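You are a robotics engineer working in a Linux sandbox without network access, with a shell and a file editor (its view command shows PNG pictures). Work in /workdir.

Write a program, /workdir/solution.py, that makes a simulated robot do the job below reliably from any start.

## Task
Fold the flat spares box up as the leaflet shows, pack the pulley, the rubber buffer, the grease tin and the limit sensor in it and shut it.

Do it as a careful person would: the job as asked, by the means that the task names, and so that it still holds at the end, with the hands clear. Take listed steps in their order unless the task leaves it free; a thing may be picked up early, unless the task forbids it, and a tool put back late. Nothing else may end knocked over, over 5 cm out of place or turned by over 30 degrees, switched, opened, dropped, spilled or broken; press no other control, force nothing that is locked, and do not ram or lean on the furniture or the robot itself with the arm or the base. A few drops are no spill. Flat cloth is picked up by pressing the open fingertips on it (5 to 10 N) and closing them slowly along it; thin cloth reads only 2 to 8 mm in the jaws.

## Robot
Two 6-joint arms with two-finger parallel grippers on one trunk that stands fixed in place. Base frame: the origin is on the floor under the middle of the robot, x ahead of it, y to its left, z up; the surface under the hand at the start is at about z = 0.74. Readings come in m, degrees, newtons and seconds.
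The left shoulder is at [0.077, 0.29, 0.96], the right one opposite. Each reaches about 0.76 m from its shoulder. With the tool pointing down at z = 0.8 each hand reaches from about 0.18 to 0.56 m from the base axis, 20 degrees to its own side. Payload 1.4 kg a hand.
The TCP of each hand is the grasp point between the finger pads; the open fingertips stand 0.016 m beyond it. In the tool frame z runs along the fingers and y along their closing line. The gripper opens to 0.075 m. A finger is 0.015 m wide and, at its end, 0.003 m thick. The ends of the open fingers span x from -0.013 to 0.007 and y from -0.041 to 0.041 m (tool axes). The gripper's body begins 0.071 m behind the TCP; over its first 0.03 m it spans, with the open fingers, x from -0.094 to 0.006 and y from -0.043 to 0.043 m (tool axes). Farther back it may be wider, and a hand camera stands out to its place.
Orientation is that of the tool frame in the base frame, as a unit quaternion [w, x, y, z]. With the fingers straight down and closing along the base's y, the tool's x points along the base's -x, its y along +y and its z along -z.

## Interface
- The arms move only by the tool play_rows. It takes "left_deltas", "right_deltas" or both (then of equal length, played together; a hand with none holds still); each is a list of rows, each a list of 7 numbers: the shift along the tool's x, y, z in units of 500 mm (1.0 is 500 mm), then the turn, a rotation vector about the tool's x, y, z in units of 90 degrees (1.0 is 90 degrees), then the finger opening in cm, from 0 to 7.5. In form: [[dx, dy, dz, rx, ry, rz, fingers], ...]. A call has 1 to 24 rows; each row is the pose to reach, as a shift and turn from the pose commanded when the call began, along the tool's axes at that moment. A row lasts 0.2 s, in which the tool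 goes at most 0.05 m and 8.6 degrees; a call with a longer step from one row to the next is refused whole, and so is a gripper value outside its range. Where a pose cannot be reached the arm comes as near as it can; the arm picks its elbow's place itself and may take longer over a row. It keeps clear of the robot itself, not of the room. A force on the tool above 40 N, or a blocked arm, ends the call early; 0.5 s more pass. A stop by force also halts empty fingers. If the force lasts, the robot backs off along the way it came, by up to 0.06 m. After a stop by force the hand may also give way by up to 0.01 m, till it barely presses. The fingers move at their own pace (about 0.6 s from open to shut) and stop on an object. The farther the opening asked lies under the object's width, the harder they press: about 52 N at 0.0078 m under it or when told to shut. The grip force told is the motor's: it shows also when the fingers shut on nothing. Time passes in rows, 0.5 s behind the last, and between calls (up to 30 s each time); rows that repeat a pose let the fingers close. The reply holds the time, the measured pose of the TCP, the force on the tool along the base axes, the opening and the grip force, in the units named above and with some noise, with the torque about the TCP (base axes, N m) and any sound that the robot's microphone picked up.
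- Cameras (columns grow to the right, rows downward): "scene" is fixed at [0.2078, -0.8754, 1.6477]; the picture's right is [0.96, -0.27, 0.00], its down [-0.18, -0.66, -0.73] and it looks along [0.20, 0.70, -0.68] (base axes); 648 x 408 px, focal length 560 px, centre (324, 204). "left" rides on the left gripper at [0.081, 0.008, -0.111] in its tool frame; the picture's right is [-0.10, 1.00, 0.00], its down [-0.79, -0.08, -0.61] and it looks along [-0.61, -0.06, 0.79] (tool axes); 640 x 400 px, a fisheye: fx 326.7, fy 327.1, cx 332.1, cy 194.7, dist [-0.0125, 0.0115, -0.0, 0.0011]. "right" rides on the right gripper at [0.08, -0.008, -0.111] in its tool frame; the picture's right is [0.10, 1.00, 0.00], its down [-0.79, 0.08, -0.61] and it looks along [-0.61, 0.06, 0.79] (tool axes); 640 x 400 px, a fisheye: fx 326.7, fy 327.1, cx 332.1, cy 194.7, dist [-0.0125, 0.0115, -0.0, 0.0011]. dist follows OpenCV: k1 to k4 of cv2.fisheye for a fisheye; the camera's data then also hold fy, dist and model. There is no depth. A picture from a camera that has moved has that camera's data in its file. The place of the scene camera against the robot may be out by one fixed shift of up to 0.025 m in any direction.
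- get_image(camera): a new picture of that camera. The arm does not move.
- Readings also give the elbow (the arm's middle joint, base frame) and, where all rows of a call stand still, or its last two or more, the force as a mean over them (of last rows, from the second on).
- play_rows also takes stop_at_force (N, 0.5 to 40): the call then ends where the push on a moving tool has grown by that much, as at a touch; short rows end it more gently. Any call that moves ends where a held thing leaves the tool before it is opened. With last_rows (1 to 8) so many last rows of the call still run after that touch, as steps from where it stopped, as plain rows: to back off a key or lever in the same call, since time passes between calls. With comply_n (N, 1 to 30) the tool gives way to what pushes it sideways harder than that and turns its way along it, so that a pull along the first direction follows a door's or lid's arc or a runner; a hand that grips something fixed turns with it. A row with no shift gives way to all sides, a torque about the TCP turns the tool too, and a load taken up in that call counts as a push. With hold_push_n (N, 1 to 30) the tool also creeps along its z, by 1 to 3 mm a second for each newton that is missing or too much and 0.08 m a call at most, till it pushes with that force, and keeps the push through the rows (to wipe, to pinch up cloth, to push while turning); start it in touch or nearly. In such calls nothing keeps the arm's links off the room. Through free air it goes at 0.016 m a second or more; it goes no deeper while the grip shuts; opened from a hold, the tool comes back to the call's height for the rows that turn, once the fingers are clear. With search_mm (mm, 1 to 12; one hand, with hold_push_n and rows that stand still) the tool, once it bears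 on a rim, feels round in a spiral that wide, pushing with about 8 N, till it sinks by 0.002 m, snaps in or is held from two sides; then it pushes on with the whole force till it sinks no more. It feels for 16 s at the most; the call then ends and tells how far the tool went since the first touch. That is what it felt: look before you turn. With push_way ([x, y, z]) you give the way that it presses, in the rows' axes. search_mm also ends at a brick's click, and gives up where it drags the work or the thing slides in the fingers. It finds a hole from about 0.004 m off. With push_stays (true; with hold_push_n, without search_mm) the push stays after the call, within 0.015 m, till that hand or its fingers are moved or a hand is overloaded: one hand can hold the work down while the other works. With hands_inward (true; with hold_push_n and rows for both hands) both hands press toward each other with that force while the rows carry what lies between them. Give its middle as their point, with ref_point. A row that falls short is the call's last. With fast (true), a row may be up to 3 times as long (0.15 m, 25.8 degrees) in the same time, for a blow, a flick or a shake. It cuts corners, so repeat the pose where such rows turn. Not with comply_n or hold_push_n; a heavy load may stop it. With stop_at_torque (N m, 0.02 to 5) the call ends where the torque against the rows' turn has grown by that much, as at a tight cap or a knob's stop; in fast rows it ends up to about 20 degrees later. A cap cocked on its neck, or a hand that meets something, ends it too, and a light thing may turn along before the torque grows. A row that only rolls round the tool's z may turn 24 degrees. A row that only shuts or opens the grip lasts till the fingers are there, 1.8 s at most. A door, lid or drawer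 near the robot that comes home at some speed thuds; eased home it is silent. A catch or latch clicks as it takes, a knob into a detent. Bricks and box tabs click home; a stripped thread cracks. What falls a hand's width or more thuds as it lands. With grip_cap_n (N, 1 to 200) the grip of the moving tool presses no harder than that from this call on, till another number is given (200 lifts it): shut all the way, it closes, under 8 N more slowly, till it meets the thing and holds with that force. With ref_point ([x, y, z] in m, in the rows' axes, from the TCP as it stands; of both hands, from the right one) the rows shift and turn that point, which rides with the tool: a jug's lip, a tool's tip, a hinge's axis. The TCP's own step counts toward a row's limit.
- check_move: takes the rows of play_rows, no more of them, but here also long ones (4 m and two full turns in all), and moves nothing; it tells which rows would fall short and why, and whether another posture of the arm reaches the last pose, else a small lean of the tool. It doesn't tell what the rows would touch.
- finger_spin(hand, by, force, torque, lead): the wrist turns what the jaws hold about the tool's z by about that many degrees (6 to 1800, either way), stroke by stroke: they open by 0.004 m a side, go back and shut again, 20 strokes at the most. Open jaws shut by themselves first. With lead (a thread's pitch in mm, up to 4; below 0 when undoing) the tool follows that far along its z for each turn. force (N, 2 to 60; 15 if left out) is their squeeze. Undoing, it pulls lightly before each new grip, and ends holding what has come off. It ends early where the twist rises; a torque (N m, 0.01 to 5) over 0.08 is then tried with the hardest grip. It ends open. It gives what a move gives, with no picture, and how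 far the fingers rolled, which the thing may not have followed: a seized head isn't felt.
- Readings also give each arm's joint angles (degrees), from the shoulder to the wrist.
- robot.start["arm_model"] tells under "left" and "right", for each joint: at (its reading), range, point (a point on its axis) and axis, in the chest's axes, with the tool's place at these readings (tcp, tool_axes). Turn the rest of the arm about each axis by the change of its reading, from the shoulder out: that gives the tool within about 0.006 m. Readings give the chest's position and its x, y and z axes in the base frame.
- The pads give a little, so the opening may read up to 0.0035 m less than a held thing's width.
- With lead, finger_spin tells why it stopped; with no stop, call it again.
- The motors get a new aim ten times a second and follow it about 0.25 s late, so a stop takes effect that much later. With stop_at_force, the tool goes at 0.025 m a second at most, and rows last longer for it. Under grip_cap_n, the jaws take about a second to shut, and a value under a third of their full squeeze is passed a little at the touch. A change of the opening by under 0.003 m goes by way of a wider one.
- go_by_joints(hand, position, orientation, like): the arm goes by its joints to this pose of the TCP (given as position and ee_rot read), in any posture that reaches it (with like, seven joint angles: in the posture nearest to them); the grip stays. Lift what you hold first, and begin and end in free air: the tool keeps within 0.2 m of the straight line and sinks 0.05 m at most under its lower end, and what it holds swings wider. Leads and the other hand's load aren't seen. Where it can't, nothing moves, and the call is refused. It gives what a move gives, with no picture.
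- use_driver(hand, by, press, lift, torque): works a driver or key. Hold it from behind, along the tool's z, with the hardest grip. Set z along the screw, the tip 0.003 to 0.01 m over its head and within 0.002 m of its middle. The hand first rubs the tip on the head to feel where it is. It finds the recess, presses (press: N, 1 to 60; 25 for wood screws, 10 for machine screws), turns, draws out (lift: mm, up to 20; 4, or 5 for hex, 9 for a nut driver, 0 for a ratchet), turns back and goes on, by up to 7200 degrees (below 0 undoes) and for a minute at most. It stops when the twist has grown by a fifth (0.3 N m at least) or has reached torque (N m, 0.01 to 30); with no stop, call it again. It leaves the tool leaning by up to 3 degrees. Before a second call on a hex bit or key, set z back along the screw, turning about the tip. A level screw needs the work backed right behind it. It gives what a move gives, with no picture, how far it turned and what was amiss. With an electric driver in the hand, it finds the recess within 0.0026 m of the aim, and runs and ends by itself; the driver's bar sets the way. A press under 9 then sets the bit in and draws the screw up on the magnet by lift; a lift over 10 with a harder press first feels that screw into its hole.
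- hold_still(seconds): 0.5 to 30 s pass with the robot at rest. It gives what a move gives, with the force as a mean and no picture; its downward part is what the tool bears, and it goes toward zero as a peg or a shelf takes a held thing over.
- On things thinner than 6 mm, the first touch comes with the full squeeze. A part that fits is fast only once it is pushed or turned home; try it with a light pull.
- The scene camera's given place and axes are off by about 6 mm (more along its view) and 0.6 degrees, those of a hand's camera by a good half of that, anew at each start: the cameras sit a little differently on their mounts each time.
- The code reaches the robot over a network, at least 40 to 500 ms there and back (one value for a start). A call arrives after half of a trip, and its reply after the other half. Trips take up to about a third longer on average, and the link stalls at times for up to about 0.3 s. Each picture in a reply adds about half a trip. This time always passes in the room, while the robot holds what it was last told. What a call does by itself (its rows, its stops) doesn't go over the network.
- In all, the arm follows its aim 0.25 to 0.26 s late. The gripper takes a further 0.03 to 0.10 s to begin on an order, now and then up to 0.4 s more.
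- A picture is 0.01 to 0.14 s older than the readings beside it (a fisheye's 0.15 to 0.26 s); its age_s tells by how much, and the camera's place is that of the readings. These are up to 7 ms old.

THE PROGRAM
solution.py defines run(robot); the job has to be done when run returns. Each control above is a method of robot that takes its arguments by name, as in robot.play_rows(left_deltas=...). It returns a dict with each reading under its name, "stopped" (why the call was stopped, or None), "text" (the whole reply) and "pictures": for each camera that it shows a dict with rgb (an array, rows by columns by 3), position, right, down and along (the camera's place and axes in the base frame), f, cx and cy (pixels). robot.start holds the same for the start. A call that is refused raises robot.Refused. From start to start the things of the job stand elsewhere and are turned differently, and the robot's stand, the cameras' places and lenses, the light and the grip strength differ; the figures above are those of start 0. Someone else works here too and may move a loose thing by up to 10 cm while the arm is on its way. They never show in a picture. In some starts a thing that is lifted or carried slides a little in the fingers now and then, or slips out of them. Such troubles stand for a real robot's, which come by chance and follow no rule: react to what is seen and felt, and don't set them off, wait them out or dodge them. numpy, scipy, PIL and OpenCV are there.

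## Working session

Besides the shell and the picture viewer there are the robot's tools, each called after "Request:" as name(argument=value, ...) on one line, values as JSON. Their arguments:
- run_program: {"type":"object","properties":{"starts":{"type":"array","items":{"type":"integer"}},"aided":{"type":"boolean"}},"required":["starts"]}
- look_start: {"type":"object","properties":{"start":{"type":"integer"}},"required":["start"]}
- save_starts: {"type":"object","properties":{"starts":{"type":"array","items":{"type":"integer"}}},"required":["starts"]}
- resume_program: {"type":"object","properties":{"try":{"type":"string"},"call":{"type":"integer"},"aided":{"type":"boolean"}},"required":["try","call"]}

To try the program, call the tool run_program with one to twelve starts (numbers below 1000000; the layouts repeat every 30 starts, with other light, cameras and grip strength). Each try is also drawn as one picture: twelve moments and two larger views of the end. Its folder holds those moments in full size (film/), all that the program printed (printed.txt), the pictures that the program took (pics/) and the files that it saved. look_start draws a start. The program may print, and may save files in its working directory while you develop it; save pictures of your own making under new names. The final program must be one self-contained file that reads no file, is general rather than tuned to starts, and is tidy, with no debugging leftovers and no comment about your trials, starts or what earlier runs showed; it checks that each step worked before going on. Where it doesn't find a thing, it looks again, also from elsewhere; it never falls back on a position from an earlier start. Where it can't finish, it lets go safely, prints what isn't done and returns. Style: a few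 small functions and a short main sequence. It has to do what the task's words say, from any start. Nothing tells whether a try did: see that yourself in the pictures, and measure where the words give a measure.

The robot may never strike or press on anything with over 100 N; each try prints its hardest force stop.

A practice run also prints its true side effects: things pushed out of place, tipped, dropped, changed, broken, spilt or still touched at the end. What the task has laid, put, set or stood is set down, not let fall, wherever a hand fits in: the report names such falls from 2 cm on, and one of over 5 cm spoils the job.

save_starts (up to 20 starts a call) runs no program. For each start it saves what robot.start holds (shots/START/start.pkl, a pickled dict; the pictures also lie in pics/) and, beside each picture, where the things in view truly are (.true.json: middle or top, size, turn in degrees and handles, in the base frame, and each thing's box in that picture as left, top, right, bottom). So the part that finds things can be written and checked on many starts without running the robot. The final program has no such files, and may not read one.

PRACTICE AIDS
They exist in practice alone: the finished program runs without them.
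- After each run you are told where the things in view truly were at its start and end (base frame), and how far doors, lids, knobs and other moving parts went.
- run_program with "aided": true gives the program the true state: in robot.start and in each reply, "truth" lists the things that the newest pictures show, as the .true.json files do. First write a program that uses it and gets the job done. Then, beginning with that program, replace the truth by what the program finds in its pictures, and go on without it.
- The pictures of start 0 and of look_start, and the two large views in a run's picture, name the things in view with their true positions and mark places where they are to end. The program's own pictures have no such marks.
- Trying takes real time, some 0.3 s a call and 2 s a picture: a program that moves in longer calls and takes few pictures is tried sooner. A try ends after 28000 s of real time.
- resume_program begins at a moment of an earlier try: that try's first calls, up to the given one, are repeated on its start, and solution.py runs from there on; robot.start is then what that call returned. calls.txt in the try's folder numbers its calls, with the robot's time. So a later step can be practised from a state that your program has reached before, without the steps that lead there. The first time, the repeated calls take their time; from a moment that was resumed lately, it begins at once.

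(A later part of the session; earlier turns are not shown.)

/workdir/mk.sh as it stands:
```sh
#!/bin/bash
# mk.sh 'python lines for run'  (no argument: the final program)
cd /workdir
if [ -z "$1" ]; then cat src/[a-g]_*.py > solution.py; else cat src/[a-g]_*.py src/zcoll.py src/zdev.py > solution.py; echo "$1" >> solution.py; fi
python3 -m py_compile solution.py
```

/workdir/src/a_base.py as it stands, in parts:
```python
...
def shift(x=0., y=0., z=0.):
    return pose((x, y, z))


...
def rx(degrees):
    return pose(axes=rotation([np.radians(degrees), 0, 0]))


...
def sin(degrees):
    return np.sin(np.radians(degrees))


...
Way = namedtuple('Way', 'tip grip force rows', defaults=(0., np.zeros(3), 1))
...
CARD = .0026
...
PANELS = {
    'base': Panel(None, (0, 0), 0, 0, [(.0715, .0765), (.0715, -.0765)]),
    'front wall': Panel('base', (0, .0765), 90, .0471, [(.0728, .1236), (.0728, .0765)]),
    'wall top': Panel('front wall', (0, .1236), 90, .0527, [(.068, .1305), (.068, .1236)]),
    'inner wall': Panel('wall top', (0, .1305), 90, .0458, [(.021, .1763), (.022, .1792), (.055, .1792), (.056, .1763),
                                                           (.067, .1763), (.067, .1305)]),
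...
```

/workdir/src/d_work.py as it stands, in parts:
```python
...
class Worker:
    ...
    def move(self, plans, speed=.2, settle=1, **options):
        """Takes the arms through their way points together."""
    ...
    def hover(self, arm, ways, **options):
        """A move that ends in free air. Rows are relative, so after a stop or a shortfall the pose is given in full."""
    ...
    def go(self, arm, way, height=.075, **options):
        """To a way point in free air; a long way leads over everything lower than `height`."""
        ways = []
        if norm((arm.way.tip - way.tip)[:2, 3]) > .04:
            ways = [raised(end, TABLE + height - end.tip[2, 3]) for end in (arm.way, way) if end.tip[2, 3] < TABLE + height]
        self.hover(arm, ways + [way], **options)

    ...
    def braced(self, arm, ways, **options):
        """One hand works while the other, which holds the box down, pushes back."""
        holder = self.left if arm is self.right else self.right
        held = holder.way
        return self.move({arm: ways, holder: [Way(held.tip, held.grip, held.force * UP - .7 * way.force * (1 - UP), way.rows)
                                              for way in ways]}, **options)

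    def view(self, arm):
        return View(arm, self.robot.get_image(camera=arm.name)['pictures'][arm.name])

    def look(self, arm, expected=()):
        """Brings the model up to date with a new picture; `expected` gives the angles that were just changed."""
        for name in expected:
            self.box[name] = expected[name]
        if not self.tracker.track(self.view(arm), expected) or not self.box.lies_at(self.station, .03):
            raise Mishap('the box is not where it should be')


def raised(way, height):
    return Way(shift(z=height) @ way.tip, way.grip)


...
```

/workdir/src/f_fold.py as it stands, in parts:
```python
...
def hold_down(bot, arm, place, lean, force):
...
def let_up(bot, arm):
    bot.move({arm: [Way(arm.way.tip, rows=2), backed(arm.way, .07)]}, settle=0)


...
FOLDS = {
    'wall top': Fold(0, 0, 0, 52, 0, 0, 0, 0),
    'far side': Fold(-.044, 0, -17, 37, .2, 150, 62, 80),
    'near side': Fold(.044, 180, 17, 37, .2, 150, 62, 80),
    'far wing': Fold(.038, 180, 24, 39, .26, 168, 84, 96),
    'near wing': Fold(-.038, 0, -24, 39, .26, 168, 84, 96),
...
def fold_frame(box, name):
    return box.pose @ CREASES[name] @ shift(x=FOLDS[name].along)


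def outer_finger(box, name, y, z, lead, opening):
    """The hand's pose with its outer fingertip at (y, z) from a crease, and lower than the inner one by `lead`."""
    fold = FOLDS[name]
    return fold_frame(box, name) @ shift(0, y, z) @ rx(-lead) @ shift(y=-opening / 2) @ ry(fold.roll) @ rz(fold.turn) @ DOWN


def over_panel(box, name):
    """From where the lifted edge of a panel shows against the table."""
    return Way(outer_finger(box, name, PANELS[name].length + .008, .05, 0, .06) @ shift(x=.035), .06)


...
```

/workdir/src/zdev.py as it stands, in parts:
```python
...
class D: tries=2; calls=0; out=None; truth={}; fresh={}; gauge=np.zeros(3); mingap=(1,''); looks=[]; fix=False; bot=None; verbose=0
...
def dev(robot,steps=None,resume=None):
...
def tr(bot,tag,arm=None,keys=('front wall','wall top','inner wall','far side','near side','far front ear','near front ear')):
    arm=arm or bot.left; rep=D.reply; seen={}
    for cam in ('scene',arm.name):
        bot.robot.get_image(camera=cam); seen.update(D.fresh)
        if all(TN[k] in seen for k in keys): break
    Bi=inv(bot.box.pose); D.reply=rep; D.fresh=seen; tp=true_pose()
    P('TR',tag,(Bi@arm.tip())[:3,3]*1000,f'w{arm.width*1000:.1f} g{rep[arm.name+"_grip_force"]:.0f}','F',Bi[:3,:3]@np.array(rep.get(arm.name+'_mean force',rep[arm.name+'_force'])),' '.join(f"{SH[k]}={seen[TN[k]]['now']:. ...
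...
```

Request:
run_program(starts=[6,7,10,17,18,26], aided=true)

```text
start 6: the program ran to its end; ended at 145 s after 79 calls; force stops 0; side effects: none; picture: runs/066_start6/film.png
truly, at the start (base frame, m): flat spares box middle [0.37, 0.004, 0.741], turned 153.0 degrees; pulley middle [0.521, -0.093, 0.749], turned 123.0 degrees; flat spares box inside top [0.37, 0.003, 0.743], turned 153.0 degrees; rubber buffer middle [0.598, 0.277, 0.749], turned 1.0 degrees; grease tin middle [0.638, -0.035, 0.749], turned 61.0 degrees; limit sensor middle [0.584, 0.101, 0.748], turned 61.0 degrees; flat spares box back wall middle [0.325, -0.085, 0.741], turned to -0.0 degrees (shut 90.0, open 0.0); flat spares box lid middle [0.282, -0.17, 0.741], turned to -0.0 degrees (shut 90.0, open 0.0); flat spares box left lid wing middle [0.357, -0.211, 0.741], turned to 0.0 degrees (shut 90.0, open 0.0); flat spares box left back ear middle [0.41, -0.128, 0.741], turned to 0.0 degrees (shut 90.0, open 0.0); flat spares box right lid wing middle [0.205, -0.135, 0.741], turned to 0.0 degrees (shut 90.0, open 0.0); flat spares box right back ear middle [0.241, -0.042, 0.741], turned to 0.0 degrees (shut 90.0, open 0.0); flat spares box lid flap middle [0.242, -0.251, 0.741], turned to 0.0 degrees (shut 90.0, open 0.0); flat spares box left side middle [0.455, -0.039, 0.741], turned to -0.0 degrees (shut 90.0, open 0.0); flat spares box right front ear middle [0.331, 0.138, 0.741], turned to -0.0 degrees (shut 90.0, open 0.0); flat spares box right side middle [0.285, 0.047, 0.741], turned to -0.0 degrees (shut 90.0, open 0.0)
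truly, at the end (base frame, m): flat spares box middle [0.375, 0.037, 0.741], turned 177.0 degrees; pulley middle [0.542, -0.091, 0.749], turned 122.0 degrees; flat spares box inside top [0.375, 0.035, 0.743], turned 177.0 degrees; rubber buffer middle [0.598, 0.277, 0.749], turned 1.0 degrees; grease tin middle [0.638, -0.035, 0.749], turned 61.0 degrees; limit sensor middle [0.584, 0.101, 0.748], turned 61.0 degrees; flat spares box lid flap middle [0.361, -0.248, 0.742], turned to 0.6 degrees (shut 90.0, open 0.0); flat spares box inner wall middle [0.383, 0.19, 0.747], turned to 3.0 degrees (shut 90.0, open 0.0); flat spares box lid middle [0.366, -0.158, 0.742], turned to -0.2 degrees (shut 90.0, open 0.0); flat spares box right lid wing middle [0.281, -0.157, 0.742], turned to 0.4 degrees (shut 90.0, open 0.0); flat spares box right front ear middle [0.286, 0.144, 0.746], turned to 0.1 degrees (shut 90.0, open 0.0); flat spares box wall top middle [0.381, 0.164, 0.742], turned to 7.3 degrees (shut 90.0, open 0.0); flat spares box front wall middle [0.38, 0.137, 0.742], turned to 0.0 degrees (shut 90.0, open 0.0); orange bridge bar middle [0.35, 0.38, 0.744], turned 0.0 degrees; white guide roller middle [0.425, 0.34, 0.746], turned -90.0 degrees; flat spares box left lid wing middle [0.45, -0.165, 0.742], turned to 0.3 degrees (shut 90.0, open 0.0)
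truly, parts that move: flat spares box back wall turns from 90 (shut) to 0 (open) degrees: -0 at the start, -0.1 to 0.2 on the way, 0.1 at the end; flat spares box lid turns from 90 (shut) to 0 (open) degrees: -0 at the start, -0.2 to 0.1 on the way, -0.2 at the end; flat spares box left lid wing turns from 90 (shut) to 0 (open) degrees: 0 at the start, 0 to 0.3 on the way, 0.3 at the end; flat spares box left back ear turns from 90 (shut) to 0 (open) degrees: 0 at the start, 0 to 0.1 on the way, 0.1 at the end; flat spares box right lid wing turns from 90 (shut) to 0 (open) degrees: 0 at the start, 0 to 0.4 on the way, 0.4 at the end; flat spares box right back ear turns from 90 (shut) to 0 (open) degrees: 0 at the start, 0 to 0.1 on the way, 0.1 at the end; flat spares box lid flap turns from 90 (shut) to 0 (open) degrees: 0 at the start, 0 to 0.7 on the way, 0.6 at the end; flat spares box left side turns from 90 (shut) to 0 (open) degrees: -0 at the start, -0 to 10.2 on the way, 10.2 at the end

start 7: the program ran to its end; ended at 124 s after 61 calls; force stops 0; side effects: none; picture: runs/066_start7/film.png
truly, at the start (base frame, m): flat spares box middle [0.352, 0.1, 0.741], turned 174.0 degrees; pulley middle [0.607, 0.163, 0.749], turned -166.0 degrees; flat spares box inside top [0.352, 0.099, 0.743], turned 174.0 degrees; rubber buffer middle [0.526, 0.173, 0.749], turned -25.0 degrees; grease tin middle [0.549, -0.06, 0.749], turned 99.0 degrees; limit sensor middle [0.546, -0.153, 0.748], turned -179.0 degrees; flat spares box front wall middle [0.362, 0.2, 0.741], turned to -0.0 degrees (shut 90.0, open 0.0); flat spares box wall top middle [0.365, 0.227, 0.741], turned to -0.0 degrees (shut 90.0, open 0.0); flat spares box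 inner wall middle [0.367, 0.253, 0.741], turned to 0.0 degrees (shut 90.0, open 0.0); flat spares box left front ear middle [0.457, 0.193, 0.741], turned to -0.0 degrees (shut 90.0, open 0.0); flat spares box right front ear middle [0.268, 0.212, 0.741], turned to -0.0 degrees (shut 90.0, open 0.0); flat spares box left side middle [0.446, 0.091, 0.741], turned to -0.0 degrees (shut 90.0, open 0.0); flat spares box right side middle [0.257, 0.11, 0.741], turned to -0.0 degrees (shut 90.0, open 0.0); white guide roller middle [0.375, 0.39, 0.746], turned -90.0 degrees; white guide roller middle [0.45, 0.39, 0.746], turned -90.0 degrees; flat spares box back wall middle [0.342, 0.0, 0.741], turned to -0.0 degrees (shut 90.0, open 0.0)
truly, at the end (base frame, m): flat spares box middle [0.343, 0.034, 0.741], turned -180.0 degrees; pulley middle [0.607, 0.163, 0.749], turned -166.0 degrees; flat spares box inside top [0.343, 0.032, 0.743], turned -180.0 degrees; rubber buffer middle [0.526, 0.173, 0.749], turned -25.0 degrees; grease tin middle [0.549, -0.06, 0.749], turned 99.0 degrees; limit sensor middle [0.546, -0.153, 0.748], turned -179.0 degrees; flat spares box lid flap middle [0.344, -0.251, 0.742], turned to 0.4 degrees (shut 90.0, open 0.0); flat spares box inner wall middle [0.342, 0.187, 0.747], turned to 3.6 degrees (shut 90.0, open 0.0); flat spares box lid middle [0.343, -0.161, 0.742], turned to -0.1 degrees (shut 90.0, open 0.0); flat spares box wall top middle [0.342, 0.161, 0.742], turned to 8.0 degrees (shut 90.0, open 0.0); flat spares box right lid wing middle [0.258, -0.164, 0.742], turned to 0.6 degrees (shut 90.0, open 0.0); flat spares box front wall middle [0.343, 0.134, 0.742], turned to 0.0 degrees (shut 90.0, open 0.0); flat spares box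 right front ear middle [0.248, 0.136, 0.747], turned to 0.1 degrees (shut 90.0, open 0.0); flat spares box left lid wing middle [0.428, -0.164, 0.742], turned to 0.5 degrees (shut 90.0, open 0.0); white guide roller middle [0.375, 0.39, 0.746], turned -90.0 degrees; flat spares box left front ear middle [0.437, 0.137, 0.747], turned to 0.1 degrees (shut 90.0, open 0.0)
truly, parts that move: flat spares box front wall turns from 90 (shut) to 0 (open) degrees: -0 at the start, -0.1 to -0 on the way, 0 at the end; flat spares box wall top turns from 90 (shut) to 0 (open) degrees: -0 at the start, -0 to 8 on the way, 8 at the end; flat spares box inner wall turns from 90 (shut) to 0 (open) degrees: 0 at the start, 0 to 3.6 on the way, 3.6 at the end; flat spares box left front ear turns from 90 (shut) to 0 (open) degrees: -0 at the start, -0 to 0.1 on the way, 0.1 at the end; flat spares box right front ear turns from 90 (shut) to 0 (open) degrees: -0 at the start, -0 to 0.1 on the way, 0.1 at the end; flat spares box left side turns from 90 (shut) to 0 (open) degrees: -0 at the start, -0 to 35.5 on the way, 12.7 at the end; flat spares box right side turns from 90 (shut) to 0 (open) degrees: -0 at the start, -0 to 34.9 on the way, 12.4 at the end; flat spares box back wall turns from 90 (shut) to 0 (open) degrees: -0 at the start, -0.1 to 0.2 on the way, 0.1 at the end

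start 10: the program ran to its end; ended at 113 s after 63 calls; force stops 0; side effects: none; picture: runs/066_start10/film.png
truly, at the start (base frame, m): flat spares box middle [0.342, 0.135, 0.741], turned -168.0 degrees; pulley middle [0.595, 0.299, 0.749], turned -13.0 degrees; flat spares box inside top [0.342, 0.133, 0.743], turned -168.0 degrees; rubber buffer middle [0.538, 0.063, 0.749], turned 164.0 degrees; grease tin middle [0.586, -0.035, 0.749], turned -167.0 degrees; limit sensor middle [0.593, -0.138, 0.748], turned -88.0 degrees; orange t-shirt middle [0.46, -0.608, 0.766], its own corners (two of the hem, then the upper outer ends) [[0.405, -0.631, 0.746], [0.43, -0.584, 0.742], [0.469, -0.642, 0.741], [0.458, -0.462, 0.747]], the middle of its top edge [0.499, -0.57, 0.742], 20% lying open; flat spares box front wall middle [0.32, 0.233, 0.741], turned to -0.0 degrees (shut 90.0, open 0.0); flat spares box wall top middle [0.314, 0.259, 0.741], turned to -0.0 degrees (shut 90.0, open 0.0); flat spares box inner wall middle [0.309, 0.285, 0.741], turned to 0.0 degrees (shut 90.0, open 0.0); flat spares box left front ear middle [0.413, 0.255, 0.741], turned to -0.0 degrees (shut 90.0, open 0.0); flat spares box right front ear middle [0.227, 0.214, 0.741], turned to -0.0 degrees (shut 90.0, open 0.0); flat spares box left side middle [0.435, 0.155, 0.741], turned to -0.0 degrees (shut 90.0, open 0.0); flat spares box right side middle [0.249, 0.114, 0.741], turned to -0.0 degrees (shut 90.0, open 0.0); white guide roller middle [0.375, 0.39, 0.746], turned -90.0 degrees; flat spares box back wall middle [0.363, 0.037, 0.741], turned to -0.0 degrees (shut 90.0, open 0.0)
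truly, at the end (base frame, m): flat spares box middle [0.348, 0.037, 0.741], turned -179.0 degrees; pulley middle [0.595, 0.299, 0.749], turned -13.0 degrees; flat spares box inside top [0.348, 0.035, 0.743], turned -179.0 degrees; rubber buffer middle [0.538, 0.063, 0.749], turned 164.0 degrees; grease tin middle [0.586, -0.035, 0.749], turned -167.0 degrees; limit sensor middle [0.593, -0.138, 0.748], turned -88.0 degrees; flat spares box lid flap middle [0.352, -0.249, 0.742], turned to 0.5 degrees (shut 90.0, open 0.0); flat spares box inner wall middle [0.346, 0.19, 0.742], turned to -0.2 degrees (shut 90.0, open 0.0); flat spares box wall top middle [0.346, 0.164, 0.742], turned to 0.5 degrees (shut 90.0, open 0.0); flat spares box right lid wing middle [0.266, -0.163, 0.742], turned to 0.4 degrees (shut 90.0, open 0.0); flat spares box lid middle [0.351, -0.159, 0.742], turned to -0.1 degrees (shut 90.0, open 0.0); flat spares box front wall middle [0.346, 0.137, 0.742], turned to 0.0 degrees (shut 90.0, open 0.0); flat spares box right front ear middle [0.252, 0.138, 0.746], turned to 0.2 degrees (shut 90.0, open 0.0); flat spares box left lid wing middle [0.436, -0.16, 0.742], turned to 0.4 degrees (shut 90.0, open 0.0); white guide roller middle [0.375, 0.39, 0.746], turned -90.0 degrees; flat spares box left front ear middle [0.441, 0.141, 0.742], turned to 0.1 degrees (shut 90.0, open 0.0)
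truly, parts that move: flat spares box front wall turns from 90 (shut) to 0 (open) degrees: -0 at the start, -0 to -0 on the way, 0 at the end; flat spares box wall top turns from 90 (shut) to 0 (open) degrees: -0 at the start, -0 to 0.7 on the way, 0.5 at the end; flat spares box inner wall turns from 90 (shut) to 0 (open) degrees: 0 at the start, -0.2 to 0 on the way, -0.2 at the end; flat spares box left front ear turns from 90 (shut) to 0 (open) degrees: -0 at the start, -0 to 0.1 on the way, 0.1 at the end; flat spares box right front ear turns from 90 (shut) to 0 (open) degrees: -0 at the start, -0 to 0.2 on the way, 0.2 at the end; flat spares box left side turns from 90 (shut) to 0 (open) degrees: -0 at the start, -0 to 1.1 on the way, 1 at the end; flat spares box right side turns from 90 (shut) to 0 (open) degrees: -0 at the start, -0 to 10.8 on the way, 10.8 at the end; flat spares box back wall turns from 90 (shut) to 0 (open) degrees: -0 at the start, -0.1 to 0.2 on the way, 0.1 at the end

start 17: the program ran to its end; ended at 106 s after 63 calls; force stops 0; side effects: none; picture: runs/066_start17/film.png
truly, at the start (base frame, m): flat spares box middle [0.336, 0.01, 0.741], turned 165.0 degrees; pulley middle [0.525, 0.163, 0.749], turned 140.0 degrees; flat spares box inside top [0.336, 0.008, 0.743], turned 165.0 degrees; rubber buffer middle [0.537, 0.037, 0.749], turned 161.0 degrees; grease tin middle [0.576, -0.073, 0.749], turned -169.0 degrees; limit sensor middle [0.563, -0.137, 0.748], turned 100.0 degrees; flat spares box left lid wing middle [0.365, -0.204, 0.741], turned to 0.0 degrees (shut 90.0, open 0.0); flat spares box right front ear middle [0.272, 0.134, 0.741], turned to -0.0 degrees (shut 90.0, open 0.0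); flat spares box front wall middle [0.363, 0.107, 0.741], turned to -0.0 degrees (shut 90.0, open 0.0); flat spares box wall top middle [0.37, 0.133, 0.741], turned to -0.0 degrees (shut 90.0, open 0.0); flat spares box lid middle [0.284, -0.178, 0.741], turned to 0.0 degrees (shut 90.0, open 0.0); flat spares box inner wall middle [0.377, 0.158, 0.741], turned to 0.0 degrees (shut 90.0, open 0.0); flat spares box left back ear middle [0.401, -0.111, 0.741], turned to 0.0 degrees (shut 90.0, open 0.0); flat spares box right side middle [0.245, 0.035, 0.741], turned to -0.0 degrees (shut 90.0, open 0.0); flat spares box back wall middle [0.31, -0.087, 0.741], turned to -0.0 degrees (shut 90.0, open 0.0); flat spares box lid flap middle [0.26, -0.265, 0.741], turned to 0.0 degrees (shut 90.0, open 0.0)
truly, at the end (base frame, m): flat spares box middle [0.354, 0.039, 0.741], turned 178.0 degrees; pulley middle [0.525, 0.163, 0.749], turned 140.0 degrees; flat spares box inside top [0.354, 0.037, 0.743], turned 178.0 degrees; rubber buffer middle [0.537, 0.037, 0.749], turned 161.0 degrees; grease tin middle [0.576, -0.073, 0.749], turned -169.0 degrees; limit sensor middle [0.563, -0.137, 0.748], turned 100.0 degrees; flat spares box lid flap middle [0.344, -0.246, 0.742], turned to 0.5 degrees (shut 90.0, open 0.0); flat spares box inner wall middle [0.359, 0.192, 0.745], turned to -0.6 degrees (shut 90.0, open 0.0); white guide roller middle [0.375, 0.29, 0.746], turned -90.0 degrees; orange bridge bar middle [0.3, 0.33, 0.744], turned 0.0 degrees; flat spares box lid middle [0.347, -0.156, 0.742], turned to -0.2 degrees (shut 90.0, open 0.0); flat spares box wall top middle [0.358, 0.166, 0.742], turned to 7.1 degrees (shut 90.0, open 0.0); flat spares box right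 lid wing middle [0.262, -0.156, 0.742], turned to 0.3 degrees (shut 90.0, open 0.0); flat spares box right front ear middle [0.263, 0.145, 0.746], turned to 0.1 degrees (shut 90.0, open 0.0); flat spares box front wall middle [0.357, 0.139, 0.742], turned to 0.0 degrees (shut 90.0, open 0.0); brass spacer middle [0.375, 0.365, 0.746], turned -90.0 degrees
truly, parts that move: flat spares box left lid wing turns from 90 (shut) to 0 (open) degrees: 0 at the start, 0 to 0.3 on the way, 0.3 at the end; flat spares box right front ear turns from 90 (shut) to 0 (open) degrees: -0 at the start, -0 to 0.1 on the way, 0.1 at the end; flat spares box front wall turns from 90 (shut) to 0 (open) degrees: -0 at the start, -0.1 to 0.1 on the way, 0 at the end; flat spares box wall top turns from 90 (shut) to 0 (open) degrees: -0 at the start, -0 to 7.1 on the way, 7.1 at the end; flat spares box lid turns from 90 (shut) to 0 (open) degrees: 0 at the start, -0.2 to 0.1 on the way, -0.2 at the end; flat spares box inner wall turns from 90 (shut) to 0 (open) degrees: 0 at the start, -0.7 to 0 on the way, -0.6 at the end; flat spares box left back ear turns from 90 (shut) to 0 (open) degrees: 0 at the start, 0 to 0.1 on the way, 0.1 at the end; flat spares box right side turns from 90 (shut) to 0 (open) degrees: -0 at the start, -0 to 11 on the way, 11 at the end

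start 18: the program ran to its end; ended at 105 s after 61 calls; force stops 0; side effects: none; picture: runs/066_start18/film.png
truly, at the start (base frame, m): flat spares box middle [0.36, 0.019, 0.741], turned -175.0 degrees; pulley middle [0.601, 0.005, 0.749], turned 83.0 degrees; flat spares box inside top [0.36, 0.018, 0.743], turned -175.0 degrees; rubber buffer middle [0.531, 0.125, 0.749], turned -149.0 degrees; grease tin middle [0.634, 0.217, 0.749], turned -13.0 degrees; limit sensor middle [0.568, -0.074, 0.748], turned 68.0 degrees; flat spares box inner wall middle [0.347, 0.173, 0.741], turned to 0.0 degrees (shut 90.0, open 0.0); flat spares box wall top middle [0.349, 0.146, 0.741], turned to -0.0 degrees (shut 90.0, open 0.0); flat spares box front wall middle [0.351, 0.119, 0.741], turned to -0.0 degrees (shut 90.0, open 0.0); flat spares box back wall middle [0.369, -0.081, 0.741], turned to -0.0 degrees (shut 90.0, open 0.0); flat spares box right back ear middle [0.274, -0.088, 0.741], turned to 0.0 degrees (shut 90.0, open 0.0); flat spares box left front ear middle [0.446, 0.13, 0.741], turned to -0.0 degrees (shut 90.0, open 0.0); flat spares box right side middle [0.265, 0.011, 0.741], turned to -0.0 degrees (shut 90.0, open 0.0); flat spares box right front ear middle [0.257, 0.113, 0.741], turned to -0.0 degrees (shut 90.0, open 0.0); flat spares box lid middle [0.377, -0.175, 0.741], turned to 0.0 degrees (shut 90.0, open 0.0); flat spares box right lid wing middle [0.292, -0.185, 0.741], turned to 0.0 degrees (shut 90.0, open 0.0)
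truly, at the end (base frame, m): flat spares box middle [0.373, 0.036, 0.741], turned -180.0 degrees; pulley middle [0.601, 0.005, 0.749], turned 83.0 degrees; flat spares box inside top [0.373, 0.035, 0.743], turned -180.0 degrees; rubber buffer middle [0.531, 0.125, 0.749], turned -149.0 degrees; grease tin middle [0.634, 0.217, 0.749], turned -13.0 degrees; limit sensor middle [0.568, -0.074, 0.748], turned 68.0 degrees; flat spares box lid flap middle [0.374, -0.249, 0.742], turned to 0.4 degrees (shut 90.0, open 0.0); flat spares box right lid wing middle [0.289, -0.162, 0.742], turned to 0.2 degrees (shut 90.0, open 0.0); flat spares box inner wall middle [0.373, 0.19, 0.745], turned to -0.7 degrees (shut 90.0, open 0.0); flat spares box lid middle [0.374, -0.159, 0.742], turned to -0.2 degrees (shut 90.0, open 0.0); flat spares box right front ear middle [0.278, 0.138, 0.746], turned to 0.0 degrees (shut 90.0, open 0.0); flat spares box wall top middle [0.373, 0.163, 0.742], turned to 7.4 degrees (shut 90.0, open 0.0); flat spares box front wall middle [0.373, 0.137, 0.742], turned to 0.0 degrees (shut 90.0, open 0.0); orange bridge bar middle [0.35, 0.38, 0.744], turned 0.0 degrees; white guide roller middle [0.425, 0.34, 0.746], turned -90.0 degrees; flat spares box left lid wing middle [0.459, -0.162, 0.742], turned to 0.5 degrees (shut 90.0, open 0.0)
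truly, parts that move: flat spares box inner wall turns from 90 (shut) to 0 (open) degrees: 0 at the start, -0.8 to 0 on the way, -0.7 at the end; flat spares box wall top turns from 90 (shut) to 0 (open) degrees: -0 at the start, -0 to 7.4 on the way, 7.4 at the end; flat spares box front wall turns from 90 (shut) to 0 (open) degrees: -0 at the start, -0.1 to -0 on the way, 0 at the end; flat spares box back wall turns from 90 (shut) to 0 (open) degrees: -0 at the start, -0.1 to 0.2 on the way, 0.1 at the end; flat spares box right back ear turns from 90 (shut) to 0 (open) degrees: 0 at the start, 0 to 0.1 on the way, 0.1 at the end; flat spares box left front ear turns from 90 (shut) to 0 (open) degrees: -0 at the start, -0 to -0 on the way, 0 at the end; flat spares box right side turns from 90 (shut) to 0 (open) degrees: -0 at the start, -0 to 35.5 on the way, 12.3 at the end; flat spares box right front ear turns from 90 (shut) to 0 (open) degrees: -0 at the start, -0 to -0 on the way, 0 at the end

start 26: the program ran to its end; ended at 105 s after 61 calls; force stops 0; side effects: none; picture: runs/066_start26/film.png
truly, at the start (base frame, m): flat spares box middle [0.351, 0.028, 0.741], turned 170.0 degrees; pulley middle [0.55, 0.185, 0.749], turned 179.0 degrees; flat spares box inside top [0.351, 0.027, 0.743], turned 170.0 degrees; rubber buffer middle [0.567, -0.119, 0.749], turned -114.0 degrees; grease tin middle [0.558, 0.03, 0.749], turned -34.0 degrees; limit sensor middle [0.595, 0.126, 0.748], turned 98.0 degrees; flat spares box back wall middle [0.333, -0.07, 0.741], turned to -0.0 degrees (shut 90.0, open 0.0); flat spares box lid middle [0.316, -0.164, 0.741], turned to 0.0 degrees (shut 90.0, open 0.0); flat spares box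 right lid wing middle [0.232, -0.152, 0.741], turned to 0.0 degrees (shut 90.0, open 0.0); flat spares box right back ear middle [0.24, -0.053, 0.741], turned to 0.0 degrees (shut 90.0, open 0.0); flat spares box left lid wing middle [0.399, -0.182, 0.741], turned to 0.0 degrees (shut 90.0, open 0.0); flat spares box left back ear middle [0.427, -0.086, 0.741], turned to 0.0 degrees (shut 90.0, open 0.0); flat spares box inner wall middle [0.378, 0.18, 0.741], turned to 0.0 degrees (shut 90.0, open 0.0); flat spares box wall top middle [0.373, 0.154, 0.741], turned to -0.0 degrees (shut 90.0, open 0.0); flat spares box right front ear middle [0.276, 0.146, 0.741], turned to -0.0 degrees (shut 90.0, open 0.0); flat spares box lid flap middle [0.3, -0.253, 0.741], turned to 0.0 degrees (shut 90.0, open 0.0)
truly, at the end (base frame, m): flat spares box middle [0.352, 0.036, 0.741], turned 179.0 degrees; pulley middle [0.55, 0.185, 0.749], turned 179.0 degrees; flat spares box inside top [0.352, 0.034, 0.743], turned 179.0 degrees; rubber buffer middle [0.567, -0.119, 0.749], turned -114.0 degrees; grease tin middle [0.558, 0.03, 0.749], turned -34.0 degrees; limit sensor middle [0.595, 0.126, 0.748], turned 98.0 degrees; flat spares box lid flap middle [0.346, -0.249, 0.742], turned to 0.0 degrees (shut 90.0, open 0.0); flat spares box inner wall middle [0.355, 0.19, 0.742], turned to -1.2 degrees (shut 90.0, open 0.0); flat spares box lid middle [0.348, -0.159, 0.742], turned to -0.2 degrees (shut 90.0, open 0.0); flat spares box wall top middle [0.355, 0.163, 0.742], turned to 1.5 degrees (shut 90.0, open 0.0); flat spares box right lid wing middle [0.263, -0.16, 0.742], turned to 0.4 degrees (shut 90.0, open 0.0); flat spares box right front ear middle [0.26, 0.14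, 0.745], turned to 0.1 degrees (shut 90.0, open 0.0); flat spares box front wall middle [0.354, 0.136, 0.742], turned to 0.0 degrees (shut 90.0, open 0.0); flat spares box left lid wing middle [0.433, -0.164, 0.742], turned to 0.3 degrees (shut 90.0, open 0.0); white guide roller middle [0.375, 0.39, 0.746], turned -90.0 degrees; flat spares box left front ear middle [0.449, 0.136, 0.746], turned to 0.1 degrees (shut 90.0, open 0.0)
truly, parts that move: flat spares box back wall turns from 90 (shut) to 0 (open) degrees: -0 at the start, -0.1 to 0.2 on the way, 0.1 at the end; flat spares box lid turns from 90 (shut) to 0 (open) degrees: 0 at the start, -0.2 to 0.1 on the way, -0.2 at the end; flat spares box right lid wing turns from 90 (shut) to 0 (open) degrees: 0 at the start, 0 to 0.4 on the way, 0.4 at the end; flat spares box right back ear turns from 90 (shut) to 0 (open) degrees: 0 at the start, 0 to 0.1 on the way, 0.1 at the end; flat spares box left lid wing turns from 90 (shut) to 0 (open) degrees: 0 at the start, 0 to 0.3 on the way, 0.3 at the end; flat spares box left back ear turns from 90 (shut) to 0 (open) degrees: 0 at the start, 0 to 0.1 on the way, 0.1 at the end; flat spares box inner wall turns from 90 (shut) to 0 (open) degrees: 0 at the start, -1.3 to 0 on the way, -1.2 at the end; flat spares box wall top turns from 90 (shut) to 0 (open) degrees: -0 at the start, -0 to 1.5 on the way, 1.5 at the end
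```

```bash
cd /workdir; ./show.sh 66 'resync|drag'
```

```text
== 066_start10
12 == SAVE survey [349 136 13] cpu 5
22 == SAVE place_blank [354 34 1] cpu 6
22 {'cap': 11, 'e': 0.012, 'e2': 0.003, 'pre': 4}; 27 exp ; 34 pry top=-1(0+-0) x12.4 h1.0 gap-2 end3.2; 40 exp ; 49 pry FS=1(1) x16.8 h1.8 gap3 end3.2; 51 exp ; 58 pry NS=11(11) x11.8 h1.0 gap0 end2.6; 59 == SAVE exp [355 32 1] cpu 8
59 DONE
== 066_start17
12 == SAVE survey [338 -1 -17] cpu 5
22 == SAVE place_blank [355 30 -4] cpu 6
22 {'cap': 16, 'e': 0.012, 'e2': 0.003, 'pre': 3}; 27 exp ; 34 pry top=5(7+-1) x15.6 h1.0 gap-2 end2.7; 40 exp ; 49 pry FS=2(3) x13.8 h1.8 gap2 end2.6; 51 exp ; 58 pry NS=10(11) x12.4 h1.0 gap1 end3.5; 59 == SAVE exp [356 30 -3] cpu 8
59 DONE
== 066_start18
12 == SAVE survey [371 17 4] cpu 5
22 == SAVE place_blank [384 33 -0] cpu 6
22 {'cap': 16, 'e': 0.012, 'e2': 0.003, 'pre': 3}; 27 exp ; 34 pry top=6(7+-1) x12.3 h1.0 gap-0 end2.4; 40 exp ; 47 pry FS=12(12) x14.2 h1.0 gap1 end3.7; 49 exp ; 56 pry NS=12(12) x11.8 h1.0 gap0 end3.9; 57 == SAVE exp [385 32 -1] cpu 8
57 DONE
== 066_start26
12 == SAVE survey [354 22 -11] cpu 5
22 == SAVE place_blank [355 30 -2] cpu 6
22 {'cap': 11, 'e': 0.012, 'e2': 0.003, 'pre': 4}; 27 exp ; 34 pry top=-0(1+-1) x12.3 h1.0 gap-2 end3.0; 40 exp ; 47 pry FS=12(12) x12.0 h1.0 gap3 end4.4; 49 exp ; 56 pry NS=9(9) x12.0 h1.0 gap-0 end5.6; 57 == SAVE exp [355 30 -2] cpu 9
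57 DONE
== 066_start6
12 == SAVE survey [364 -7 -28] cpu 5
17 pick pulley right h23 lean10 w32.8 err [1 -4]; 20 carry pulley True; 40 == SAVE place_blank [371 29 -4] cpu 7
40 {'cap': 11, 'e': 0.012, 'e2': 0.003, 'pre': 4}; 45 exp ; 52 pry top=9(7+3) x12.6 h1.0 gap-1 end2.1; 58 exp ; 65 pry FS=10(10) x13.4 h1.0 gap1 end2.7; 67 exp ; 74 pry NS=10(10) x11.7 h1.0 gap1 end1.8; 75 == SAVE exp [373 30 -4] cpu 9
75 DONE
== 066_start7
12 == SAVE survey [358 100 -6] cpu 5
22 == SAVE place_blank [350 33 0] cpu 6
22 {'cap': 16, 'e': 0.012, 'e2': 0.003, 'pre': 3}; 27 exp ; 34 pry top=10(8+4) x12.8 h1.0 gap-0 end1.9; 40 exp ; 47 pry FS=13(13) x11.8 h1.0 gap2 end3.3; 49 exp ; 56 pry NS=12(12) x12.3 h1.0 gap-1 end4.0; 57 == SAVE exp [351 31 -0] cpu 9
57 DONE
```

```bash
cd /workdir; cat > /tmp/e2.py <<'E'
V={}
def pry(bot, arm, name):
    box, fold, length = bot.box, FOLDS[name], PANELS[name].length
    frame, opening, corner = fold_frame(box, name), min(.075, length + .028), .005 * abs(sin(fold.roll))
    K=('front wall','wall top','inner wall')
    def way(gap, height, inward=0, down=0, rows=1):
        return Way(outer_finger(box, name, length + gap, corner - CARD / 2 + height, 5.5, opening), opening,
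                   frame[:3, :3] @ (0, -inward, -down), rows)
    bot.hover(arm, [way(.009, .015)], grip_cap_n=11)
    height = .001
    bot.braced(arm, [way(.009, height + .003), way(.008, height), way(-.001, height, rows=2), way(0, height, 3, 0, 2)], speed=.06); tr(bot,'edge',keys=K)
    bot.braced(arm, [way(0, 0, 3, 2), way(0, 0, 3, 17, 2)], speed=.06); tr(bot,'down',keys=K)
    bot.move({arm: [way(0, 0, 3, 17)._replace(grip=length + .014)]}, settle=2); tr(bot,'closed',keys=K)
    width = arm.width
    pivot = frame @ shift(0, length - width - .001, CARD / 2)
    start = outer_finger(box, name, length, corner - CARD / 2, np.degrees(CARD / width), width)
    for k,angle in enumerate([0,2,4,8,12,16,22,30]):
        bot.braced(arm, [Way(pivot @ rx(angle) @ inv(pivot) @ start, length + (.014 if k==0 else .003), frame[:3, :3] @ (0, -3, -14))]); 
        w=arm.width; tr(bot,f'tip{angle} w{w*1000:.1f}',keys=K); bot.view(bot.right); bot.view(arm)
    free = Way(arm.way.tip, min(.075, arm.width + .014), rows=2)
    bot.hover(arm, [free._replace(force=.7 * arm.way.force, rows=1), free, raised(free, .025), over_panel(box, name)],
              grip_cap_n=200)
    bot.look(arm, {name: 8})
def exp(bot):
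    hold_down(bot, bot.right, (0, -.16, CARD), 15, 14)
    bot.go(bot.left, over_panel(bot.box, 'wall top')); bot.look(bot.left); pry(bot,bot.left,'wall top')
    let_up(bot, bot.right)
def run(robot): D.fix=True; D.tries=1; dev(robot,steps=[exp],resume=(66,'place_blank'))
E
./mk.sh "$(cat /tmp/e2.py)"
```

```text
(no output)
```

Request:
resume_program(try="066_start10", call=22, aided=true)

```text
start 10: the program ran to its end; ended at 84 s after 51 calls; force stops 0; side effects: none; picture: runs/067_start10/film.png
truly, at the start (base frame, m): flat spares box middle [0.342, 0.135, 0.741], turned -168.0 degrees; pulley middle [0.595, 0.299, 0.749], turned -13.0 degrees; flat spares box inside top [0.342, 0.133, 0.743], turned -168.0 degrees; rubber buffer middle [0.538, 0.063, 0.749], turned 164.0 degrees; grease tin middle [0.586, -0.035, 0.749], turned -167.0 degrees; limit sensor middle [0.593, -0.138, 0.748], turned -88.0 degrees; orange t-shirt middle [0.46, -0.608, 0.766], its own corners (two of the hem, then the upper outer ends) [[0.405, -0.631, 0.746], [0.43, -0.584, 0.742], [0.469, -0.642, 0.741], [0.458, -0.462, 0.747]], the middle of its top edge [0.499, -0.57, 0.742], 20% lying open; flat spares box front wall middle [0.32, 0.233, 0.741], turned to -0.0 degrees (shut 90.0, open 0.0); flat spares box wall top middle [0.314, 0.259, 0.741], turned to -0.0 degrees (shut 90.0, open 0.0); flat spares box inner wall middle [0.309, 0.285, 0.741], turned to 0.0 degrees (shut 90.0, open 0.0); flat spares box left front ear middle [0.413, 0.255, 0.741], turned to -0.0 degrees (shut 90.0, open 0.0); flat spares box right front ear middle [0.227, 0.214, 0.741], turned to -0.0 degrees (shut 90.0, open 0.0); flat spares box left side middle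 [0.435, 0.155, 0.741], turned to -0.0 degrees (shut 90.0, open 0.0); flat spares box right side middle [0.249, 0.114, 0.741], turned to -0.0 degrees (shut 90.0, open 0.0); white guide roller middle [0.375, 0.39, 0.746], turned -90.0 degrees; flat spares box back wall middle [0.363, 0.037, 0.741], turned to -0.0 degrees (shut 90.0, open 0.0)
truly, at the end (base frame, m): flat spares box middle [0.348, 0.036, 0.742], turned -179.0 degrees; pulley middle [0.595, 0.299, 0.749], turned -13.0 degrees; flat spares box inside top [0.348, 0.035, 0.743], turned -179.0 degrees; rubber buffer middle [0.538, 0.063, 0.749], turned 164.0 degrees; grease tin middle [0.586, -0.035, 0.749], turned -167.0 degrees; limit sensor middle [0.593, -0.138, 0.748], turned -88.0 degrees; flat spares box lid flap middle [0.352, -0.249, 0.742], turned to 0.5 degrees (shut 90.0, open 0.0); flat spares box inner wall middle [0.345, 0.19, 0.742], turned to -0.3 degrees (shut 90.0, open 0.0); flat spares box wall top middle [0.346, 0.163, 0.742], turned to 0.7 degrees (shut 90.0, open 0.0); flat spares box lid middle [0.351, -0.159, 0.741], turned to 0.1 degrees (shut 90.0, open 0.0); flat spares box right lid wing middle [0.266, -0.163, 0.742], turned to 0.4 degrees (shut 90.0, open 0.0); flat spares box front wall middle [0.346, 0.137, 0.742], turned to -0.0 degrees (shut 90.0, open 0.0); flat spares box right front ear middle [0.251, 0.137, 0.742], turned to 0.2 degrees (shut 90.0, open 0.0); flat spares box left lid wing middle [0.436, -0.161, 0.742], turned to 0.4 degrees (shut 90.0, open 0.0); white guide roller middle [0.375, 0.39, 0.746], turned -90.0 degrees; flat spares box left front ear middle [0.441, 0.14, 0.742], turned to 0.1 degrees (shut 90.0, open 0.0)
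truly, parts that move: flat spares box front wall turns from 90 (shut) to 0 (open) degrees: -0 at the start, -0.1 to 0.1 on the way, -0 at the end; flat spares box wall top turns from 90 (shut) to 0 (open) degrees: -0 at the start, -0 to 14.6 on the way, 0.7 at the end; flat spares box inner wall turns from 90 (shut) to 0 (open) degrees: 0 at the start, -0.3 to 13.3 on the way, -0.3 at the end; flat spares box left front ear turns from 90 (shut) to 0 (open) degrees: -0 at the start, -0 to 0.1 on the way, 0.1 at the end; flat spares box right front ear turns from 90 (shut) to 0 (open) degrees: -0 at the start, -0 to 0.2 on the way, 0.2 at the end; flat spares box left side turns from 90 (shut) to 0 (open) degrees: -0 at the start, -0 to -0 on the way, -0 at the end; flat spares box right side turns from 90 (shut) to 0 (open) degrees: -0 at the start, -0 to -0 on the way, -0 at the end; flat spares box back wall turns from 90 (shut) to 0 (open) degrees: -0 at the start, -0.1 to -0 on the way, -0.1 at the end
```

```bash
cd /workdir; cat runs/067*/out.txt; grep pry runs/067*/det.txt | grep -v TR | cut -c1-130; ls runs/067*/pics | tr '\n' ' '
```

```text
24 hold_down r 0.99 d[-0 1 0]   
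27 exp l 0.98 d[-3 -0 1]   
30 TR edge [-2 136 4] w75.0 g1 F [2 1 -2] front=0 top=0 inner=-0 [-1 3 1]
32 TR down [-3 138 1] w74.8 g0 F [2 0 18] front=-0 top=-0 inner=-0 [-1 3 1]
34 TR closed [-3 141 0] w67.6 g0 F [1 0 17] front=-0 top=-0 inner=-0 [-1 3 1]
36 TR tip0 w67.2 [-2 141 -1] w67.2 g0 F [-3 2 13] front=-0 top=-0 inner=-0 [-1 3 1]
40 TR tip2 w62.6 [-3 142 0] w62.6 g8 F [-3 6 13] front=-0 top=2 inner=1 [-1 3 1]
44 TR tip4 w62.6 [-3 142 1] w62.6 g8 F [-0 5 13] front=-0 top=3 inner=2 [-1 3 1]
48 TR tip8 w61.5 [-3 141 4] w61.5 g7 F [-3 5 11] front=-0 top=5 inner=5 [-1 3 1]
52 TR tip12 w57.8 [-3 142 6] w57.8 g6 F [-2 7 12] front=-0 top=8 inner=8 [-1 3 1]
56 TR tip16 w57.3 [-4 141 8] w57.3 g4 F [-2 8 10] front=-0 top=11 inner=10 [-1 3 1]
60 TR tip22 w56.9 [-4 139 11] w56.9 g2 F [-2 9 8] front=-0 top=15 inner=13 [-1 3 1]
64 TR tip30 w56.1 [-5 135 14] w56.1 g0 F [-3 8 10] front=-0 top=1 inner=-0 [-1 3 1]
68 pry l 0.98 d[-0 0 -0] top=-0(1+-0) e[0 -4 -1] 
69 == SAVE exp [356 33 1] cpu 2
69 DONE
28 pry | L [1 149 18] lag[-1 -1 1] w75.0 F[-5 2 2] want[0 0 0] | r [-4 -162 1] lag[4 1 -1] w0.0 F[-2 -1 13] want[0 0 14]
29 pry | L [-2 136 4] lag[2 1 1] w75.0 F[2 1 -2] want[-0 3 0] | R [-4 -162 1] lag[4 2 -0] w0.0 F[-3 -2 15] want[0 -2 14]
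31 pry | L [-3 138 1] lag[5 1 1] w74.8 F[2 0 18] want[-0 3 17] | R [-4 -162 1] lag[4 1 -0] w0.0 F[-2 -1 15] want[0 -2 14]
33 pry | L [-3 141 0] lag[4 -3 2] w67.6 F[1 0 17] want[-0 3 17] | r [-4 -162 1] lag[4 1 -0] w0.0 F[-2 -1 15] want[0 -2 14]
35 pry | L [-2 141 -1] lag[4 1 1] w67.2 F[-3 2 13] want[-0 3 14] | R [-4 -162 1] lag[4 1 -0] w0.0 F[-3 -1 15] want[0 -2 14]
39 pry | L [-3 142 0] lag[5 -0 1] w62.6 F[-3 6 13] want[-0 3 14] | R [-4 -162 1] lag[4 1 -0] w0.0 F[-1 -0 15] want[0 -2 14]
43 pry | L [-3 142 1] lag[5 -0 1] w62.6 F[-0 5 13] want[-0 3 14] | R [-4 -162 1] lag[4 1 -0] w0.0 F[-2 -0 14] want[0 -2 14]
47 pry | L [-3 141 4] lag[5 -1 1] w61.5 F[-3 5 11] want[-0 3 14] | R [-4 -162 1] lag[4 1 -0] w0.0 F[-1 -1 14] want[0 -2 14]
51 pry | L [-3 142 6] lag[5 -2 1] w57.8 F[-2 7 12] want[-0 3 14] | R [-4 -162 1] lag[4 1 -0] w0.0 F[-1 -1 15] want[0 -2 14]
55 pry | L [-4 141 8] lag[6 -2 1] w57.3 F[-2 8 10] want[-0 3 14] | R [-4 -162 1] lag[4 1 -0] w0.0 F[-0 -2 15] want[0 -2 14]
59 pry | L [-4 139 11] lag[6 -2 1] w56.9 F[-2 9 8] want[-0 3 14] | R [-4 -162 1] lag[4 1 -0] w0.0 F[-1 -1 14] want[0 -2 14]
63 pry | L [-5 135 14] lag[7 -1 1] w56.1 F[-3 8 10] want[-0 3 14] | R [-4 -162 1] lag[4 1 -0] w0.0 F[-1 -2 14] want[0 -2 14]
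67 pry | L [-36 154 52] lag[1 -0 -1] w59.6 F[5 -2 -2] want[0 0 0] | r [-4 -162 1] lag[4 1 -0] w0.0 F[-1 -1 15] want[0 -2 14]
68 pry l 0.98 d[-0 0 -0] top=-0(1+-0) e[0 -4 -1] 
028_right.json 028_right.png 030_right.json 030_right.png 034_left.json 034_left.png 038_scene.json 038_scene.png 040_scene.json 040_scene.png 042_scene.json 042_scene.png 044_scene.json 044_scene.png 045_right.json 045_right.png 046_left.json 046_left.png 048_scene.json 048_scene.png 049_right.json 049_right.png 050_left.json 050_left.png 052_scene.json 052_scene.png 053_right.json 053_right.png 054_left.json 054_left.png 056_scene.json 056_scene.png 057_right.json 057_right.png 058_left.json 058_left.png 060_scene.json 060_scene.png 061_right.json 061_right.png 062_left.json 062_left.png 064_scene.json 064_scene.png 065_right.json 065_right.png 066_left.json 066_left.png 068_scene.json 068_scene.png 069_right.json 069_right.png 070_left.json 070_left.png 072_scene.json 072_scene.png 073_right.json 073_right.png 074_left.json 074_left.png 076_left.json 076_left.png 
```

```bash
cd /workdir; python3 - <<'E'
import cv2,numpy as np
d='runs/067_start10/pics/'
ims=[cv2.imread(d+f'{n:03d}_left.png')[130:400,130:530] for n in (46,50,58,62,70,74)]
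im=np.vstack([np.hstack(ims[:3]),np.hstack(ims[3:])]); cv2.imwrite('v/a.png',cv2.resize(im,None,fx=1.3,fy=1.3,interpolation=cv2.INTER_CUBIC))
E
```

```text
(no output)
```

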